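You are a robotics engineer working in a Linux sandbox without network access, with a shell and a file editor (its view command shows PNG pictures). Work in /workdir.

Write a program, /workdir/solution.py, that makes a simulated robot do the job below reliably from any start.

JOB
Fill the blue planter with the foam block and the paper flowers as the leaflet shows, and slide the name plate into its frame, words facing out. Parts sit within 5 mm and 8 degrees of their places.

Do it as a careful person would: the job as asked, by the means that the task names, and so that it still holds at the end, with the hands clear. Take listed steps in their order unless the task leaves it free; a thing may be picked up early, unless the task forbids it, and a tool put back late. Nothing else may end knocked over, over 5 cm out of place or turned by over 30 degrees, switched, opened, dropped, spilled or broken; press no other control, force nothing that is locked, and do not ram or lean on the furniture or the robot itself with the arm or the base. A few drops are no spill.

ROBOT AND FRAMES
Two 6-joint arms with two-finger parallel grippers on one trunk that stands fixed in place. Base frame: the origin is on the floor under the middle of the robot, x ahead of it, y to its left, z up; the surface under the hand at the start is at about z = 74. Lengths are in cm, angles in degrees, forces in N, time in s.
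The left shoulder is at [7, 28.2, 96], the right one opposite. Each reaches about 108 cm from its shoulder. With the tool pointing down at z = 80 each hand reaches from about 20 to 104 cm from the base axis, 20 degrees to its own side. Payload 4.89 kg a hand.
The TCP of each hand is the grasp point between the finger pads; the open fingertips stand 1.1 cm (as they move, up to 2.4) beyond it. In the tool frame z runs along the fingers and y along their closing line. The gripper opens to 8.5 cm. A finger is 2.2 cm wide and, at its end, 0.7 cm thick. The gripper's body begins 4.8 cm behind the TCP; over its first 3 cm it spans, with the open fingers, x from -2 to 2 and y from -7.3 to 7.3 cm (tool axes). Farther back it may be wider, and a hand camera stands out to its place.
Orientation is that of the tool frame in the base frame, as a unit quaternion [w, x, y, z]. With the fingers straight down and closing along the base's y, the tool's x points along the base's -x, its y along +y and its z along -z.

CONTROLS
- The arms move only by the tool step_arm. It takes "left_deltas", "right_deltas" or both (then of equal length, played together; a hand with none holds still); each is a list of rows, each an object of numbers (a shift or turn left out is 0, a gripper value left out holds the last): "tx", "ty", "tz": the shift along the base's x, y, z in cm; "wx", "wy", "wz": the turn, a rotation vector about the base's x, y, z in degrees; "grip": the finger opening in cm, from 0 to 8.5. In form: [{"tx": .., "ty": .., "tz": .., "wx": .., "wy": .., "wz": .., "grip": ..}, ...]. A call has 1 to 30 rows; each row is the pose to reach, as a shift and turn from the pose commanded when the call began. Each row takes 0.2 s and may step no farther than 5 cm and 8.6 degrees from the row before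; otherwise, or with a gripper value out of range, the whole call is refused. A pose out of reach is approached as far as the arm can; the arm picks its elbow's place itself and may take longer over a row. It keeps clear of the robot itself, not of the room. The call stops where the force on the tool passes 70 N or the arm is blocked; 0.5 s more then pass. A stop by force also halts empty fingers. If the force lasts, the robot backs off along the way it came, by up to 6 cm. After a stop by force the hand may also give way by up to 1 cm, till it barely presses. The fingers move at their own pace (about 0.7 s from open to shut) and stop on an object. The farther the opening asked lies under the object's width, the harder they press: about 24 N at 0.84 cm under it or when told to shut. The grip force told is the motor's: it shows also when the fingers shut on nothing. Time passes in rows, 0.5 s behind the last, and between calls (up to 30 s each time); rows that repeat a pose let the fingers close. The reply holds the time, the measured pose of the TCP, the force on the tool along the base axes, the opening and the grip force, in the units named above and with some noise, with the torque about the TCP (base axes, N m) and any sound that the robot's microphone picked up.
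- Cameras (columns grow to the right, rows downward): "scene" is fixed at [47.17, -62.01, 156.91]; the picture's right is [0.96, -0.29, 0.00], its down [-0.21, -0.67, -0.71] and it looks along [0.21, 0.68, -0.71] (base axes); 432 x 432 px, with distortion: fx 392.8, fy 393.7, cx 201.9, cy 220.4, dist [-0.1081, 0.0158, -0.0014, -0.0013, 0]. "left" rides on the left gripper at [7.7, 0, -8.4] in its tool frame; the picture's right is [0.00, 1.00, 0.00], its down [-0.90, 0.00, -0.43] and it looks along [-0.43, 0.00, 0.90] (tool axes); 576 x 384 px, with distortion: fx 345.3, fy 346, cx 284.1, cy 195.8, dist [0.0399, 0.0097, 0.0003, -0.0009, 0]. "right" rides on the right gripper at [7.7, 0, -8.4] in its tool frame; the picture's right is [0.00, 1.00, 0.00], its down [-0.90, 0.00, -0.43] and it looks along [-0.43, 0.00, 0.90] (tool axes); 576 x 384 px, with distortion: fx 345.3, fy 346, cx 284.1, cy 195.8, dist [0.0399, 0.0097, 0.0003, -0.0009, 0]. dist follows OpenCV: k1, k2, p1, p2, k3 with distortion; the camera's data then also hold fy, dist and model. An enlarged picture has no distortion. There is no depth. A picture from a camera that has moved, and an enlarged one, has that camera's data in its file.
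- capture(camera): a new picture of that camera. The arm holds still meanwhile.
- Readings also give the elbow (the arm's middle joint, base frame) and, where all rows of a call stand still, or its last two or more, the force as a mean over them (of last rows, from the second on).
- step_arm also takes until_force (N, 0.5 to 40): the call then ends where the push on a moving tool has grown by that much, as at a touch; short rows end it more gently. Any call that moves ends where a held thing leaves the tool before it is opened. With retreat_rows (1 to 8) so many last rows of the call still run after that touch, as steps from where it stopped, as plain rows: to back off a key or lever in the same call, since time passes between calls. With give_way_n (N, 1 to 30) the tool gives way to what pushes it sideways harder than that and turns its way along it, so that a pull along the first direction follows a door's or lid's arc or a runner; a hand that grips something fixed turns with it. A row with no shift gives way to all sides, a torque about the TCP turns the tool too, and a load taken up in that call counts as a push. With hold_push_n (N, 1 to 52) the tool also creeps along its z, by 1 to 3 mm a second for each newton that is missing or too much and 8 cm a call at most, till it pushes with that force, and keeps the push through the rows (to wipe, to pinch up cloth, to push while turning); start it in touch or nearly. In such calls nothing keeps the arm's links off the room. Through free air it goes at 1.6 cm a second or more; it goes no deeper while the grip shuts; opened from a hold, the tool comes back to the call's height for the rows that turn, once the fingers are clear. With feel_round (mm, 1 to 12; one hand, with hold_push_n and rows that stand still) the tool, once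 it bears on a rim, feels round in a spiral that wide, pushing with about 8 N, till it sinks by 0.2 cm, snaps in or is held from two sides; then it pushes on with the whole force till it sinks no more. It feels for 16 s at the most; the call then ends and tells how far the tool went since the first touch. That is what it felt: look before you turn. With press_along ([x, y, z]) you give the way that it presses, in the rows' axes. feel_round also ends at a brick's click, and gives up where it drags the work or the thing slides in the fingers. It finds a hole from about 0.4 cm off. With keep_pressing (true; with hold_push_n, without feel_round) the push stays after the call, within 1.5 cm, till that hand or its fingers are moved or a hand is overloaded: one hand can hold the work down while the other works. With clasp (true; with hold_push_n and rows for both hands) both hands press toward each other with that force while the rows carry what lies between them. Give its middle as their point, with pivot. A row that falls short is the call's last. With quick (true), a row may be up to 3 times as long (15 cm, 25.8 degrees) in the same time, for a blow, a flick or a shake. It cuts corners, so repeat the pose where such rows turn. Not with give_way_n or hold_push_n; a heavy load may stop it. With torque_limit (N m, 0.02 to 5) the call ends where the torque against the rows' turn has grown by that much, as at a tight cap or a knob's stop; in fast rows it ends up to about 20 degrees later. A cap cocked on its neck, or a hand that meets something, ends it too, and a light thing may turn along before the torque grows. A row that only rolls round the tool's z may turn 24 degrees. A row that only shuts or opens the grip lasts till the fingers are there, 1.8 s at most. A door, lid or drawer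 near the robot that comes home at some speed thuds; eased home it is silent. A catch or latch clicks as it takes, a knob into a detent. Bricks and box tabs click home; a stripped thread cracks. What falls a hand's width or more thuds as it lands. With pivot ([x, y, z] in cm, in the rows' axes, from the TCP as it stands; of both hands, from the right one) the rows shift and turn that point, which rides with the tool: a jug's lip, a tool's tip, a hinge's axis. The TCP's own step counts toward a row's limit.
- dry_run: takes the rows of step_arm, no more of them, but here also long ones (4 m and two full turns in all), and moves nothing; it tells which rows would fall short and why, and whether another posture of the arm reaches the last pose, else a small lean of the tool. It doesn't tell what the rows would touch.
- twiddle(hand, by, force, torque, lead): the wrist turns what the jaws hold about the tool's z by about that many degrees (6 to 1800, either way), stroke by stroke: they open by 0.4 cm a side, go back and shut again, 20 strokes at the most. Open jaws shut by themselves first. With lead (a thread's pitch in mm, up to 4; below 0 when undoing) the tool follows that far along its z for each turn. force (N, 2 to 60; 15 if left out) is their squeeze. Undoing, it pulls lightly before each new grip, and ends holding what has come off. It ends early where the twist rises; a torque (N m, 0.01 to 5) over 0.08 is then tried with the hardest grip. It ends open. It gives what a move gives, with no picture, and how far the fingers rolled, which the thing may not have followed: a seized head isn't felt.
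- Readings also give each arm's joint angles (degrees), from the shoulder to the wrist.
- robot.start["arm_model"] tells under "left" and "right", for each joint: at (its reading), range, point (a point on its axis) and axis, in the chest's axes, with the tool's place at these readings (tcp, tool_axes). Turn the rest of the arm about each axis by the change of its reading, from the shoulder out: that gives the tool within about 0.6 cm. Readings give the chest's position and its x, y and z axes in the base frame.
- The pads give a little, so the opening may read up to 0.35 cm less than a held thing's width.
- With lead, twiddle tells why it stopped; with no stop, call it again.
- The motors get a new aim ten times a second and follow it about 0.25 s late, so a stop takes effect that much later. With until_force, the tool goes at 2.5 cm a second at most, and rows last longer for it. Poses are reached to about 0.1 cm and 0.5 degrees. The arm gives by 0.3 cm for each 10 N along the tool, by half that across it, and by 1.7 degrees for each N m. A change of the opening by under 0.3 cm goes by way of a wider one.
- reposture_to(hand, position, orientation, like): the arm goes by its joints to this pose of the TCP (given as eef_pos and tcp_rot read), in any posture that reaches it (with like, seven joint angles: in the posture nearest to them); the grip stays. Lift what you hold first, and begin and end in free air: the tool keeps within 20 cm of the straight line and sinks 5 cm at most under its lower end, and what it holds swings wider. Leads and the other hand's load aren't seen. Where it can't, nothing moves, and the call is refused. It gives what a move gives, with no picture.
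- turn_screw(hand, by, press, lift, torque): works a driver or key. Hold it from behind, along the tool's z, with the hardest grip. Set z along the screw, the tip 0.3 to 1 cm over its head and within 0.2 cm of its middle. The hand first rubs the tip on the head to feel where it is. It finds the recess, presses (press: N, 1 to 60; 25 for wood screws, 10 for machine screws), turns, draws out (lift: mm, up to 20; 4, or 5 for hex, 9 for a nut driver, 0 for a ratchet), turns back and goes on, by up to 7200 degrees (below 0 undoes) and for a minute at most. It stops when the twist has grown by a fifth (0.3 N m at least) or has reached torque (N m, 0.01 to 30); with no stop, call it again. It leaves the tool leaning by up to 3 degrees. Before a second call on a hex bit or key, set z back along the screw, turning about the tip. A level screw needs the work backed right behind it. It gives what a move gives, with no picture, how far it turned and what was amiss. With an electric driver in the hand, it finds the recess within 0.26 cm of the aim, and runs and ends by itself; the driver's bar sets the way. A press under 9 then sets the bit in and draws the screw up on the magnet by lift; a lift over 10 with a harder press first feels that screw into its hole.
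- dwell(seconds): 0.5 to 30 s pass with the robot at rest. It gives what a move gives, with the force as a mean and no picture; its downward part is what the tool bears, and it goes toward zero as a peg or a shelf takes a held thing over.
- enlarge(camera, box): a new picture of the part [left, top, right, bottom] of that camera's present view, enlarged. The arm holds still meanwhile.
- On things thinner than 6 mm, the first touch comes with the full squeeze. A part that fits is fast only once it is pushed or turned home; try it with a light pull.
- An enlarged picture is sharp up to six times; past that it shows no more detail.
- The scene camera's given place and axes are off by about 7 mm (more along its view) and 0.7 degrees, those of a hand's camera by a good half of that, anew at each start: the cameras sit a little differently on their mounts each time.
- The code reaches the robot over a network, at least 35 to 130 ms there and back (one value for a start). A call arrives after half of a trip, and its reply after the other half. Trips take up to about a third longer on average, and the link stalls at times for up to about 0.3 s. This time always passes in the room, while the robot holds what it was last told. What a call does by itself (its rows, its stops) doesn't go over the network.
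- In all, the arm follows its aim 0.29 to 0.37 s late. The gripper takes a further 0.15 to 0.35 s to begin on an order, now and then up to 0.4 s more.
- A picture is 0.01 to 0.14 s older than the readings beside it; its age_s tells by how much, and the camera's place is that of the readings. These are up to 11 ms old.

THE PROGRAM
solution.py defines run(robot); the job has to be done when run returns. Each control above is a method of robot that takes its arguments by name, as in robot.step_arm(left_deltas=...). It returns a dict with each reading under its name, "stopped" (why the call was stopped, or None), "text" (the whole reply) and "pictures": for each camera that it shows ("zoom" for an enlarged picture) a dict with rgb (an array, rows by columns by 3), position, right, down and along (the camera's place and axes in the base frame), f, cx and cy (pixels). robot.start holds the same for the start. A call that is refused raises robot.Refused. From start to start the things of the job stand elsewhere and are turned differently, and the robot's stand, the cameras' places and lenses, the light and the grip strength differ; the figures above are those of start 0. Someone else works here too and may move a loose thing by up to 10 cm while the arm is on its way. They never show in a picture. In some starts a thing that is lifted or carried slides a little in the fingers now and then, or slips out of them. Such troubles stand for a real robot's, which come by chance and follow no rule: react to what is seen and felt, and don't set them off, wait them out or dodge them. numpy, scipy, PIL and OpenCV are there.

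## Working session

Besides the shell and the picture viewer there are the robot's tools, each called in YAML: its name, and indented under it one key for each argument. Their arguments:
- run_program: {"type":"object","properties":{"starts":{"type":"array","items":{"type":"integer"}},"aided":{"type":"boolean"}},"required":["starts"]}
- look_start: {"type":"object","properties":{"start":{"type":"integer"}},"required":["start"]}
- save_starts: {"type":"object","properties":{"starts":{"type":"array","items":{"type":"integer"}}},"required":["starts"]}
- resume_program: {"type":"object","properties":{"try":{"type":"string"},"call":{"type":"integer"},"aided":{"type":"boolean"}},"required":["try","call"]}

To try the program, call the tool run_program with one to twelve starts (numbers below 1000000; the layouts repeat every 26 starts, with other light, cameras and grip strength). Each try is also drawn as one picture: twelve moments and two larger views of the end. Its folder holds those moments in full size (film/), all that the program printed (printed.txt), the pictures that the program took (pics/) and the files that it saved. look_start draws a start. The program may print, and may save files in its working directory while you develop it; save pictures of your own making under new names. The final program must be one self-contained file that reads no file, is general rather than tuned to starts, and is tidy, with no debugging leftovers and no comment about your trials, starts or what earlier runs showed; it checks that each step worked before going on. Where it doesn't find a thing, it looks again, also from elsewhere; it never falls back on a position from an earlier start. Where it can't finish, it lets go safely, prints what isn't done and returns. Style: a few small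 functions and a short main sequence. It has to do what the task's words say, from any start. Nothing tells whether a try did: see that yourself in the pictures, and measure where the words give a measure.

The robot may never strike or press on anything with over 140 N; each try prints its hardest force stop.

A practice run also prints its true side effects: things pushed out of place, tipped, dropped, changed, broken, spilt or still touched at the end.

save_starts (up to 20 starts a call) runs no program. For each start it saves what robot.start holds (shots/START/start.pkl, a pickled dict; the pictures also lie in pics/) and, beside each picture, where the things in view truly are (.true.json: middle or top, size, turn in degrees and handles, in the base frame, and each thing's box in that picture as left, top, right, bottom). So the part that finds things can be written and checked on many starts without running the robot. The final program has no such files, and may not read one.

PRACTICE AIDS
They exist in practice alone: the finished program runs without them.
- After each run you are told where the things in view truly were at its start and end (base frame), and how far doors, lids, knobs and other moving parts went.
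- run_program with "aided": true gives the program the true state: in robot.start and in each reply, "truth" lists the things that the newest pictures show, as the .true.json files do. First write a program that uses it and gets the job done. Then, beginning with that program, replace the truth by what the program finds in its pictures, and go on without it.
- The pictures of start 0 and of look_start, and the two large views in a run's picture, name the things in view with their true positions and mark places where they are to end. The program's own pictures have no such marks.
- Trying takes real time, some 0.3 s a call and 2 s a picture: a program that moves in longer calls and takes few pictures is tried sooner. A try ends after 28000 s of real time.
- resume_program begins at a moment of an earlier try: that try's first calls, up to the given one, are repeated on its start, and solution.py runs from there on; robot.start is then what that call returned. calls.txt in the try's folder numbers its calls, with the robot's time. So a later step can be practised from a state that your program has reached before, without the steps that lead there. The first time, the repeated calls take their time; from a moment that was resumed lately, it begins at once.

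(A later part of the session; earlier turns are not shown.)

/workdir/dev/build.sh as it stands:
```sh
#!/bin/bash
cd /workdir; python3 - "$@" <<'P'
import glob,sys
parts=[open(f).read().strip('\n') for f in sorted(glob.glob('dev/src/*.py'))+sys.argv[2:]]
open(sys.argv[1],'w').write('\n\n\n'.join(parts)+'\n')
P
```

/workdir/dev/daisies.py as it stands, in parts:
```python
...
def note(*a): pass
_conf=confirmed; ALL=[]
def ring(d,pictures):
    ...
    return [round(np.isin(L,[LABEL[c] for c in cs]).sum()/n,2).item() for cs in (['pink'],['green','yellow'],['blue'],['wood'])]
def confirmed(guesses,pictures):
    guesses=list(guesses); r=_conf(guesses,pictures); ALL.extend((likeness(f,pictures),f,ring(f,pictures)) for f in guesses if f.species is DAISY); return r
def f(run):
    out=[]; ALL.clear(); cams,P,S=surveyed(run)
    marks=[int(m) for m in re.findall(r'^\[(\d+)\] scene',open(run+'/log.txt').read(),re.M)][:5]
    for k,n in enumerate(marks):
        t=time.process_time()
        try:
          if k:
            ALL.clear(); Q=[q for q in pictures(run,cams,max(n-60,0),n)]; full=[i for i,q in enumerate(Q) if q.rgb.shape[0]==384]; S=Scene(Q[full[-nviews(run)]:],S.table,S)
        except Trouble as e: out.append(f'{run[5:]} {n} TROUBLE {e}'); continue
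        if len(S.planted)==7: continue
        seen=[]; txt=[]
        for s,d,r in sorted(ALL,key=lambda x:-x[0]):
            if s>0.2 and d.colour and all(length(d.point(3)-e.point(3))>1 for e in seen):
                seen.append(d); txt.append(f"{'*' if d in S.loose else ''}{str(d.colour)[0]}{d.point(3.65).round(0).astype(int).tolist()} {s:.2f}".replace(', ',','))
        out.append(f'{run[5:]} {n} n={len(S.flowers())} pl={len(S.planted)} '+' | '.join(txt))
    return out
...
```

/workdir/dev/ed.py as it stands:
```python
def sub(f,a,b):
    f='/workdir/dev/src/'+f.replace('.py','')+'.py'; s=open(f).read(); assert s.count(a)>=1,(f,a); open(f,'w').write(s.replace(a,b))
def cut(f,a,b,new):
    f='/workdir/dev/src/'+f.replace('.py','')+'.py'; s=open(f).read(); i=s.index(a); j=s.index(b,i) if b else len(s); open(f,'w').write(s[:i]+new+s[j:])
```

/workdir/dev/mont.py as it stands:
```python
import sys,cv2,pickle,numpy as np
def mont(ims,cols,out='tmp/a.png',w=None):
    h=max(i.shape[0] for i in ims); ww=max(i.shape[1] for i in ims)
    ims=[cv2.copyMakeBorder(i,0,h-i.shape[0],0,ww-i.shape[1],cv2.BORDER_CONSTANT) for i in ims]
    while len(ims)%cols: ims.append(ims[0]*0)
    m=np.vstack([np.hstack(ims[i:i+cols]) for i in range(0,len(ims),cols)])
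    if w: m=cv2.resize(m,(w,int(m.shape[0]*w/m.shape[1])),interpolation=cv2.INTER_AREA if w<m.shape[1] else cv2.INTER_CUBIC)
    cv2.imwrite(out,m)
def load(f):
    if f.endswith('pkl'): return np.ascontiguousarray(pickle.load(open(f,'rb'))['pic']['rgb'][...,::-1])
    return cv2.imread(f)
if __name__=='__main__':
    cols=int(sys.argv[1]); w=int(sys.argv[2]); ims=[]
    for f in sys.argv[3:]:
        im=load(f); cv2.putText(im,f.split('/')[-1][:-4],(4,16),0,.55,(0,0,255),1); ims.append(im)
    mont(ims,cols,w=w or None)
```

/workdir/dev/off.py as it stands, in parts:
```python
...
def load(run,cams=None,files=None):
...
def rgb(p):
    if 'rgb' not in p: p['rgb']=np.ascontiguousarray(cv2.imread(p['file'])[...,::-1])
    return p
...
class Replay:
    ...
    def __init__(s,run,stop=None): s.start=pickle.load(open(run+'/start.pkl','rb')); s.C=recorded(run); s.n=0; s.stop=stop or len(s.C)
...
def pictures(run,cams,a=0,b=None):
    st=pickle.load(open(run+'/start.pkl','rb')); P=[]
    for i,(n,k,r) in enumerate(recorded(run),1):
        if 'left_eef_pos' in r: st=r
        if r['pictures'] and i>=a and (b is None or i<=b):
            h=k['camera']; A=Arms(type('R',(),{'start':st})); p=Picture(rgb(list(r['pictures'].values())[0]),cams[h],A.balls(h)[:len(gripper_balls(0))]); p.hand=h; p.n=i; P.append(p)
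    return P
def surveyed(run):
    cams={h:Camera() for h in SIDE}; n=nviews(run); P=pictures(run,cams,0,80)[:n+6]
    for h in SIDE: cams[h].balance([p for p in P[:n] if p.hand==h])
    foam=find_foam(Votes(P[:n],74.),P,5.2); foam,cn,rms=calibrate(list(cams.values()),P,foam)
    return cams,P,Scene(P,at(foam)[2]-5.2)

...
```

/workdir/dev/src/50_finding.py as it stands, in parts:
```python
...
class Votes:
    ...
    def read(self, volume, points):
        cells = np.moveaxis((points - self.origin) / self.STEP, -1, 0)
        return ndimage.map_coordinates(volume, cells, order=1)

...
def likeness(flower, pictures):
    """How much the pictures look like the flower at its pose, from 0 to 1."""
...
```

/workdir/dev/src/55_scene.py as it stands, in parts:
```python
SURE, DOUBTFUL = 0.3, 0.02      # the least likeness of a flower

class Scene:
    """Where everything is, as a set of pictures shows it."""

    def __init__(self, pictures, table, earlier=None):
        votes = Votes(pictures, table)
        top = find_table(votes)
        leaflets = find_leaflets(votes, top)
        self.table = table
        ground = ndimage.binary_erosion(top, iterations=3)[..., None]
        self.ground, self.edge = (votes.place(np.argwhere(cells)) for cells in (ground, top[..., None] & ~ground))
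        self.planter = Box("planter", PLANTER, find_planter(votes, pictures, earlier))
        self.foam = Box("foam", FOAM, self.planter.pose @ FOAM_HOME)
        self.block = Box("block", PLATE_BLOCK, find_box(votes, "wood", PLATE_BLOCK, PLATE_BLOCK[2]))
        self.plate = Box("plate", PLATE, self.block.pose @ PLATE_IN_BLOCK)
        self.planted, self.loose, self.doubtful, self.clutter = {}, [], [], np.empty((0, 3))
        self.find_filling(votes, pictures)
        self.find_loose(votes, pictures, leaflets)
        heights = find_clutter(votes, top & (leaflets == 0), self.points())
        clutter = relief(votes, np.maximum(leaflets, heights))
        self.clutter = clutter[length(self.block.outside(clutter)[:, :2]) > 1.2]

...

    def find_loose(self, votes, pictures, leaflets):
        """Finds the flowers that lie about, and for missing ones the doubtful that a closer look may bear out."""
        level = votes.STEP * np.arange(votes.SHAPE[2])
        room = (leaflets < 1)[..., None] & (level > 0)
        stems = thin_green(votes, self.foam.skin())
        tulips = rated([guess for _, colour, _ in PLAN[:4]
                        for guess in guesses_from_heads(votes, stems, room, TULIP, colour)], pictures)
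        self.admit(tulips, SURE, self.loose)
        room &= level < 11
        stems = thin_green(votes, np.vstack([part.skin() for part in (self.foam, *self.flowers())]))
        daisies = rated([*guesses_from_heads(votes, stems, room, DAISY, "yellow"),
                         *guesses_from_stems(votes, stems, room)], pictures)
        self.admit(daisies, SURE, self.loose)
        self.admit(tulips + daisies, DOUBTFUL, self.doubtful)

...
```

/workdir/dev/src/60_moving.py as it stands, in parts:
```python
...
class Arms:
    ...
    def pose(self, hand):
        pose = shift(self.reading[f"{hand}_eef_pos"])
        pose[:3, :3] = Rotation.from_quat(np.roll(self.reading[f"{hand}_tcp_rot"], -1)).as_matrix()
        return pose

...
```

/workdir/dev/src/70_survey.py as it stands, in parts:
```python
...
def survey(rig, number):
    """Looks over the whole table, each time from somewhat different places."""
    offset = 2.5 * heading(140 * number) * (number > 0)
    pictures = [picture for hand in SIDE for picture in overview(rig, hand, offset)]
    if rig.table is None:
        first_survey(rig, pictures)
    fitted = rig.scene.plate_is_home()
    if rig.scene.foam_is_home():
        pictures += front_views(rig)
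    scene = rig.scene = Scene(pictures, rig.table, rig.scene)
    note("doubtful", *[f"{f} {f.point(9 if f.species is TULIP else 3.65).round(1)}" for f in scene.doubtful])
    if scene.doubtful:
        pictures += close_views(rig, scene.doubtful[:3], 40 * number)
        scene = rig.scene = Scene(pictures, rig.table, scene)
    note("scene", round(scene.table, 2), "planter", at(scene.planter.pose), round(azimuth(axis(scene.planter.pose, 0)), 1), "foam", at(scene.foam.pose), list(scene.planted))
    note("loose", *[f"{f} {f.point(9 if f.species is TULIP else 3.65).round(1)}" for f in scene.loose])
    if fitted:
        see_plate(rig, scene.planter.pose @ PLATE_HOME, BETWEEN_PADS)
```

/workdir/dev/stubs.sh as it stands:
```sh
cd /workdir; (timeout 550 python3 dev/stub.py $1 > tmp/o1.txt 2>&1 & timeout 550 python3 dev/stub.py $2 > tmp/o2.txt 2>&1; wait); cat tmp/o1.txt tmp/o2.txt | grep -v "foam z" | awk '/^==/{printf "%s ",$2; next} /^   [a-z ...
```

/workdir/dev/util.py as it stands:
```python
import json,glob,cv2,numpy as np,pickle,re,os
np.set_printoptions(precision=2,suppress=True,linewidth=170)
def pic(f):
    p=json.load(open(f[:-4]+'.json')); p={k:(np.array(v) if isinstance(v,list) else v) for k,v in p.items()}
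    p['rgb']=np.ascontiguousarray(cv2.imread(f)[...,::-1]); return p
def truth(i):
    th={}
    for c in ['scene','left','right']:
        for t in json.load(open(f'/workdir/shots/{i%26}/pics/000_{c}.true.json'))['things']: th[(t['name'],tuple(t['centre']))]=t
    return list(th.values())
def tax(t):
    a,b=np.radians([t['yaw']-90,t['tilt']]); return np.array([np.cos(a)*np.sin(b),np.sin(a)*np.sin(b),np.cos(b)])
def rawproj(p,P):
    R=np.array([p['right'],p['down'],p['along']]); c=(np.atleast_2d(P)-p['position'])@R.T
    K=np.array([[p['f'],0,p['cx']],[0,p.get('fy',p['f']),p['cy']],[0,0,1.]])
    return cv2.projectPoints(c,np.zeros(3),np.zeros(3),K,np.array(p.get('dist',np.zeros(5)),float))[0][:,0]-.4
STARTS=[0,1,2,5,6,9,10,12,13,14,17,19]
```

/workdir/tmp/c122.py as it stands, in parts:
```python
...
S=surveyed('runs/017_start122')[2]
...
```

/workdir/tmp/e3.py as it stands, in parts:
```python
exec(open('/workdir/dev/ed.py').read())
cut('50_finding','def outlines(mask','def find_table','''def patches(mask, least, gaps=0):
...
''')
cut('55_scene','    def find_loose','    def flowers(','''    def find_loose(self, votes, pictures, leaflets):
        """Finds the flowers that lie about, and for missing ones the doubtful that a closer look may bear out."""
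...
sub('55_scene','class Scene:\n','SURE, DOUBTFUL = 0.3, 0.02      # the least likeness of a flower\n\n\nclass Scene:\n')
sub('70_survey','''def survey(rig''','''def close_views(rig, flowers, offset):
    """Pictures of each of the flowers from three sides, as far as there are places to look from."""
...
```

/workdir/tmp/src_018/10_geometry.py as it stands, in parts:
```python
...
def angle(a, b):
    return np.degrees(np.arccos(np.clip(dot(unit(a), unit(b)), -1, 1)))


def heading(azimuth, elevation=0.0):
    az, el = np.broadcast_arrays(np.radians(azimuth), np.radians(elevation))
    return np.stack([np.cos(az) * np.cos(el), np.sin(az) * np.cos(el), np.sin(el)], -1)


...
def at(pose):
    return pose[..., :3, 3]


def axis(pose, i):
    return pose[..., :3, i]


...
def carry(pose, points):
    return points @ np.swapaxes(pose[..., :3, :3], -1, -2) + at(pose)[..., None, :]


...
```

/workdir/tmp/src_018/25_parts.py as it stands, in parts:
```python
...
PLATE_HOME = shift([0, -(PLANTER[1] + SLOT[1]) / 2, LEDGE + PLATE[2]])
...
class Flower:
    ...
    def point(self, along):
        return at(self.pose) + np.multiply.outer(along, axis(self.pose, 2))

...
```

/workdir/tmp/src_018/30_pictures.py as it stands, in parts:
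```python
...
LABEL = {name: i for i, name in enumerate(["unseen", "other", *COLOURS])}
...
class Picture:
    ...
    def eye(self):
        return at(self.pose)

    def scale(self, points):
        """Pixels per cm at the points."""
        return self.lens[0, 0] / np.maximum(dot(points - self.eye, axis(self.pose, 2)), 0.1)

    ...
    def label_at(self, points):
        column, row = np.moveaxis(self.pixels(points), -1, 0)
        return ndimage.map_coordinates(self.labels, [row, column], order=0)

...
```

View /workdir/tmp/a.png

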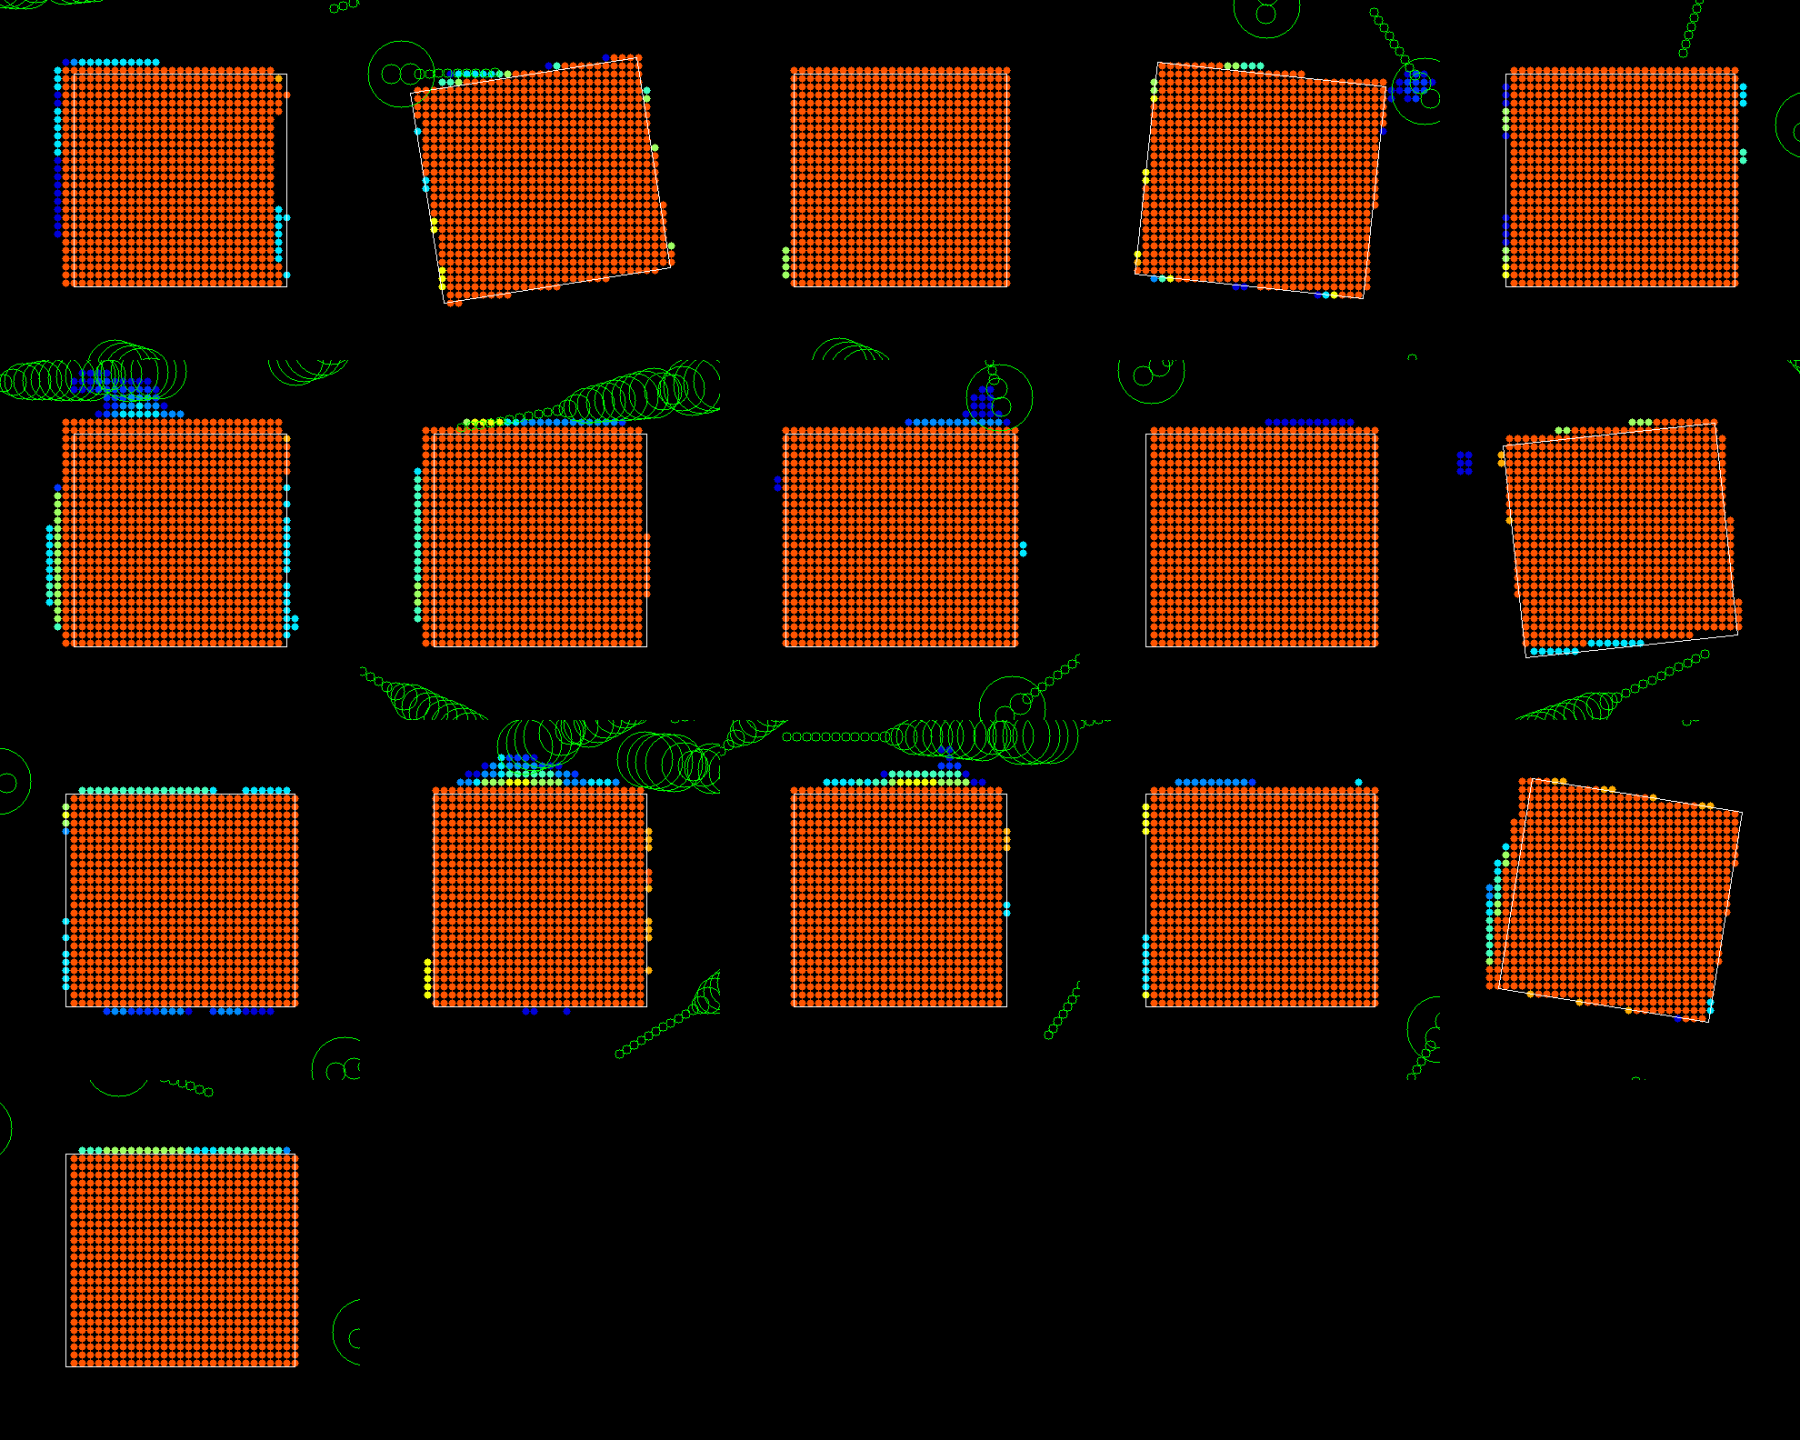

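```bash
cd /workdir; sed -i 's/_conf=confirmed/_conf=rated/; s/^def confirmed(/def rated(/' dev/daisies.py; python3 - <<'E'
s=open('/workdir/dev/daisies.py').read()
s=s.replace("pl={len(S.planted)} '","pl={len(S.planted)} dbt={len(S.doubtful)} '")
open('/workdir/dev/daisies.py','w').write(s)
E
timeout 570 python3 dev/daisies.py runs/018_start{130,133,136,137,142,143,147,148,149,150,151,154} 2>&1 | cut -c1-220
```

```text
018_start130 58 n=7 pl=0 dbt=0 *w[80,-33,75] 0.70 | *w[86,-25,75] 0.65 | *p[60,-27,75] 0.61
018_start133 56 n=7 pl=0 dbt=0 *w[90,-44,75] 0.76 | *w[67,-44,75] 0.68 | *p[86,-26,75] 0.62
018_start133 228 n=7 pl=2 dbt=0 *w[90,-44,75] 0.77 | *p[86,-26,75] 0.68 | *w[67,-44,75] 0.64
018_start133 287 n=7 pl=2 dbt=0 *w[90,-44,75] 0.74 | *p[86,-26,75] 0.74 | *w[67,-44,75] 0.67
018_start133 346 n=7 pl=2 dbt=0 *p[86,-27,75] 0.80 | *w[90,-44,75] 0.68 | *w[67,-44,75] 0.65
018_start133 405 n=7 pl=2 dbt=0 *w[90,-44,75] 0.75 | *w[67,-44,75] 0.70 | *p[86,-26,75] 0.58
018_start136 57 n=7 pl=0 dbt=0 *w[85,-21,75] 0.80 | *p[66,-44,75] 0.62 | *w[86,-40,75] 0.52 | w[58,2,75] 0.24
018_start136 220 n=7 pl=1 dbt=0 *w[85,-21,75] 0.81 | *p[66,-44,75] 0.56 | *w[86,-40,75] 0.55
018_start137 56 n=7 pl=0 dbt=0 *w[91,-21,75] 0.80 | *w[97,-29,75] 0.76 | *p[62,-32,75] 0.64
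018_start137 180 n=7 pl=0 dbt=0 *w[92,-21,75] 0.79 | *w[97,-29,75] 0.71 | *p[62,-32,75] 0.63
018_start142 58 n=7 pl=0 dbt=0 *p[86,-29,75] 0.68 | *w[59,-39,75] 0.66 | *w[81,-37,75] 0.63
018_start143 56 n=7 pl=0 dbt=0 *w[83,-16,75] 0.83 | *w[95,-30,75] 0.80 | *p[65,-43,75] 0.75
018_start147 57 n=7 pl=0 dbt=0 *w[65,-40,75] 0.79 | *p[85,-18,75] 0.77 | *w[85,4,75] 0.77
018_start147 367 n=7 pl=6 dbt=0 *p[60,0,75] 0.75
018_start147 424 n=7 pl=6 dbt=0 *p[60,-2,75] 0.81
018_start148 56 n=7 pl=0 dbt=0 *w[65,-23,75] 0.82 | *w[85,-1,75] 0.56 | *p[90,-13,75] 0.40
018_start148 121 n=7 pl=0 dbt=0 *w[65,-23,75] 0.78 | *w[85,-1,75] 0.45 | *p[90,-13,75] 0.40
018_start148 169 n=7 pl=0 dbt=0 *w[65,-23,75] 0.78 | *w[85,-1,75] 0.52 | *p[90,-13,75] 0.37
018_start148 218 n=7 pl=0 dbt=0 *w[65,-23,75] 0.76 | *w[85,-1,75] 0.59 | *p[90,-13,75] 0.40
018_start148 266 n=7 pl=0 dbt=0 *w[65,-23,75] 0.78 | *w[85,-1,75] 0.52 | *p[90,-13,75] 0.34
018_start149 57 n=7 pl=0 dbt=0 *w[63,-47,75] 0.68 | *p[73,-21,75] 0.68 | *w[84,-47,75] 0.64
018_start149 290 n=7 pl=3 dbt=0 *w[84,-47,75] 0.67 | *w[63,-47,75] 0.64 | *p[73,-22,75] 0.52
018_start149 400 n=6 pl=5 dbt=1 *w[84,-47,75] 0.74 | p[72,-23,77] 0.25
018_start149 474 n=6 pl=6 dbt=1 p[72,-23,77] 0.25
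018_start149 522 n=6 pl=6 dbt=1 p[72,-23,77] 0.27
018_start150 57 n=7 pl=0 dbt=0 *w[80,-19,75] 0.78 | *w[67,-43,75] 0.74 | *p[81,-29,75] 0.56 | w[61,0,84] 0.27
018_start150 233 n=7 pl=2 dbt=0 *w[80,-18,75] 0.83 | *p[81,-29,75] 0.71 | *w[67,-43,75] 0.61
018_start150 281 n=7 pl=2 dbt=0 *p[81,-29,75] 0.76 | *w[80,-18,75] 0.70 | *w[67,-43,75] 0.69
018_start150 436 n=6 pl=5 dbt=1 *w[67,-43,75] 0.70 | p[60,-2,75] 0.25
018_start151 57 n=7 pl=0 dbt=0 *w[91,-21,75] 0.79 | *p[65,-29,75] 0.78 | *w[101,-27,75] 0.74
018_start154 57 n=7 pl=0 dbt=0 *w[58,-44,75] 0.73 | *w[89,-34,75] 0.65 | *p[89,-42,75] 0.55
018_start154 281 n=7 pl=4 dbt=0 *w[59,-47,75] 0.68 | *p[89,-42,75] 0.60 | *w[89,-34,75] 0.53
```

```bash
cd /workdir; grep -n "loose\|TROUBLE" runs/018_start150/log.txt | cut -c1-200; cat > tmp/c3.py <<'E'
exec(open('/workdir/dev/off.py').read())
np.set_printoptions(precision=2,suppress=True,linewidth=220)
note=lambda *a:0
names=list(LABEL)
def show(flower,Q):
    print(flower,at(flower.pose),axis(flower.pose,2),likeness(flower,Q))
    for p in Q:
        sl=angle(p.eye-flower.point(6.5),axis(flower.pose,2))
        f=lambda pts:''.join(names[l][0] if names[l]!='pink' else 'k' for l in p.label_at(pts))
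        head = flower.point(6.5) + 0.55 * 0.68 * np.vstack([np.eye(3), -np.eye(3)])
        if set(f(head))!={'u'}: print(p.n,round(sl),round(float(p.scale(at(flower.pose))),1),f(flower.point(np.arange(0.4,5.4,0.3))),f(head),f(carry(flower.pose, 0.45 * heading(np.arange(0, 360, 60)) + 5.55 * Z)),f(flower.point(np.r_[-1.0, -0.7, 7.5, 8.0])))
for run,n in (('runs/018_start150',436),('runs/018_start148',266)):
    cams,P,S=surveyed(run)
    Q=[q for q in pictures(run,cams,max(n-60,0),n)]; full=[i for i,q in enumerate(Q) if q.rgb.shape[0]==384]; Q=Q[full[-16]:]; S=Scene(Q,S.table,S)
    show([f for f in S.loose+S.doubtful if f.colour=='pink'][0],Q)
E
python3 tmp/c3.py
```

```text
21:[57] loose red tulip [79.  -4.6 75.2] yellow tulip [78.8  5.8 75.2] purple tulip [49.9  8.4 75.2] orange tulip [71.1  0.5 78.7] white daisy [ 80.2 -18.5  75.3] white daisy [ 67.1 -43.2  75.3] pink 
61:[190] TROUBLE the purple tulip slipped out of the fingers
71:[233] loose purple tulip [49.   9.2 75.2] orange tulip [ 55.6 -22.5  75.2] white daisy [ 80.2 -18.5  75.3] pink daisy [ 81.1 -28.7  75.3] white daisy [ 67.1 -43.2  75.3]
74:[237] TROUBLE a step that was done seems to be undone
84:[281] loose purple tulip [49.   9.2 75.2] orange tulip [ 55.6 -22.5  75.2] white daisy [ 80.3 -18.5  75.3] pink daisy [ 81.1 -28.7  75.3] white daisy [ 67.1 -43.2  75.3]
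119:[392] TROUBLE the pink daisy slipped out of the fingers
129:[436] loose white daisy [ 67.1 -43.2  75.3] pink daisy [60.  -1.6 75.3]
155:[537] loose
158:[541] TROUBLE a step that was done seems to be undone
168:[585] loose
186:[649] loose
pink daisy [60.99 -4.92 74.24] [-0.29  0.9   0.33] 0.32717942205771944
400 58 7.9 ggggggggggggggggo yyyyyy ooyyoo ttot
418 79 7.4 ggggggggggggggggg yyyyyy gooooo tttt
420 84 8.5 ggggggggggggggggg yyyywy oooooo tttt
432 125 5.9 oooouwooogggggggg kkkkkk ooggoo ggot
pink daisy [ 89.59 -16.56  74.28] [-0.02  0.95  0.3 ] 0.3174972592588056
232 68 5.6 wwwwwwwwwwwwwwwww yyyyyy wwoooo wwtt
236 60 8.6 wwwwwwwwwwwwwoooo yyyyyy ooyyoo wwou
242 31 6.4 gggggggookkkkkkoy yyyyyy ooyyyo ttyo
244 29 5.9 gggggoookkkkkkooy yyyyyy ooyyyo uuyo
246 21 5.2 wwookkkkkkkooooyy yyyyyy ooyyyo wwyy
252 81 5.6 wwwwwwwwwwwwwwwww yyyyyy wwwwww wwtt
259 75 8.5 wwwwwwwwwwwwooogg yyyyyy oooooo wwtt
262 104 7.9 wwwwooooggggggggg kwokkk goggoo wwtt
264 108 7.1 ggggggggggggggggg kookkk googoo tttt
266 119 6.4 wwwwwwwwwwwwooooo kkkkoo oogoww wwot
```

```bash
cd /workdir; cat > tmp/e4.py <<'E'
exec(open('/workdir/dev/ed.py').read())
sub('55_scene','SURE, DOUBTFUL = 0.3, 0.02','SURE, LIKELY, DOUBTFUL = 0.3, 0.15, 0.02')
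sub('55_scene','def __init__(self, pictures, table, earlier=None):','def __init__(self, pictures, table, earlier=None, least=SURE):')
sub('55_scene','self.find_loose(votes, pictures, leaflets)','self.find_loose(votes, pictures, leaflets, least)')
sub('55_scene','def find_loose(self, votes, pictures, leaflets):','def find_loose(self, votes, pictures, leaflets, least):')
sub('55_scene','tulips, SURE, self.loose','tulips, least, self.loose')
sub('55_scene','daisies, SURE, self.loose','daisies, least, self.loose')
sub('70_survey','Scene(pictures, rig.table, scene)','Scene(pictures, rig.table, scene, LIKELY)')
E
python3 tmp/e4.py; cat > tmp/c4.py <<'E'
exec(open('/workdir/dev/off.py').read())
S=pickle.load(open('tmp/s149b.pkl','rb')); S.loose+=S.doubtful; S.plate.pose=S.planter.pose@PLATE_HOME
pickle.dump(S,open('tmp/scene_f149.pkl','wb'))
E
python3 tmp/c4.py; python3 dev/stub.py f149; bash dev/stubs.sh "142 148 130 133 136" "137 143 147 149 150"
```

```text
== f149
   white daisy right -1.1 [ 0.01 -0.13 -0.99] s 3.2
   pink daisy right -2.87 [ 0.6   0.25 -0.76] s 3.5
   pink daisy right -1.38 [-0.12 -0.04 -0.99] s 3.2
undone []
calls 52 rows 634 cpu 5 carried 225 off 0 near edge 0 high 0
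142 plr/1/-1.2 for/1/-1.6 ret/r/4.5 yet/r/4.2 ort/l/4.8 ort/r/4.3 put/l/4.8 put/r/4.3 whd/r/3.2 pid/r/3.3 pid/r/2.2 whd/r/3.6 whd/r/2.2 undone [] calls 245 rows 3205 cpu 21 carried 1095 off 0 near edge 0 high 156
148 yet/l/15.6 pid/r/5.6 plr/2/-1.2 fol/1/-1.6 ret/l/4.5 yet/r/4.4 put/l/4.5 ort/l/4.6 ort/l/4.5 whd/r/3.2 pid/l/3.2 whd/r/3.2 undone [] calls 227 rows 2899 cpu 22 carried 969 off 0 near edge 7 high 161
130 yet/l/4.8 plr/1/-1.2 fol/1/-1.6 ret/l/4.5 yet/r/4.5 put/l/4.5 ort/l/4.5 whd/r/2.7 pid/r/3.2 whd/r/3.2 undone [] calls 190 rows 2491 cpu 17 carried 842 off 3 near edge 32 high 96
133 yet/r/15.4 plr/1/-1.2 for/1/-1.6 yet/r/4.5 ort/l/4.5 ret/l/10.1 ret/r/4.5 put/l/4.5 whd/r/3.2 pid/r/3.2 whd/r/3.2 undone [] calls 202 rows 2656 cpu 20 carried 965 off 0 near edge 0 high 137
136 plr/0/-2.8 ort/r/15.6 plr/1/-1.2 for/1/-1.6 ret/l/4.5 put/r/4.5 ort/r/4.5 yet/l/4.8 yet/r/4.5 whd/r/3.2 pid/r/3.2 whd/r/3.2 undone [] calls 215 rows 2691 cpu 20 carried 971 off 0 near edge 30 high 24
137 ort/r/4.8 plr/1/-1.2 fol/1/-1.6 ret/l/4.5 yet/l/4.6 put/l/4.5 ort/r/4.5 whd/r/3.2 pid/r/3.2 whd/r/3.2 undone [] calls 190 rows 2469 cpu 17 carried 833 off 0 near edge 11 high 115
143 ret/l/4.8 plr/1/-1.2 for/1/-1.6 ret/r/4.5 yet/r/4.6 put/l/4.3 ort/l/4.5 whd/r/3.2 pid/r/3.2 whd/r/3.2 undone [] calls 194 rows 2536 cpu 18 carried 903 off 0 near edge 0 high 208
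147 ret/r/4.8 plr/1/-1.2 for/1/-1.6 ret/r/4.5 yet/l/4.5 put/l/4.5 ort/l/15.6 ort/r/4.5 whd/r/3.2 whd/l/3.2 pid/r/3.6 pid/r/3.2 undone [] calls 211 rows 2714 cpu 20 carried 978 off 1 near edge 50 high 217
149 yet/r/4.7 ret/r/4.7 plr/0/-2.8 plr/1/-1.2 for/1/-1.6 ret/r/4.5 yet/r/4.4 put/l/4.5 ort/r/4.4 whd/r/3.2 pid/l/3.2 whd/r/3.2 undone [] calls 220 rows 2849 cpu 17 carried 958 off 1 near edge 23 high 44
150 ort/r/4.9 plr/1/-1.2 for/1/-1.6 ret/r/4.5 yet/r/4.3 put/l/4.5 ort/r/4.5 whd/r/3.2 pid/r/3.2 whd/r/3.6 whd/r/3.2 undone [] calls 203 rows 2652 cpu 21 carried 941 off 0 near edge 8 high 170
```

```bash
cd /workdir; cp -r dev/src tmp/src_019; dev/build.sh solution.py dev/rec.py; python3 -m pyflakes solution.py 2>/dev/null | head; python3 -c "import ast;ast.parse(open('solution.py').read())"
```

```text
(no output)
```

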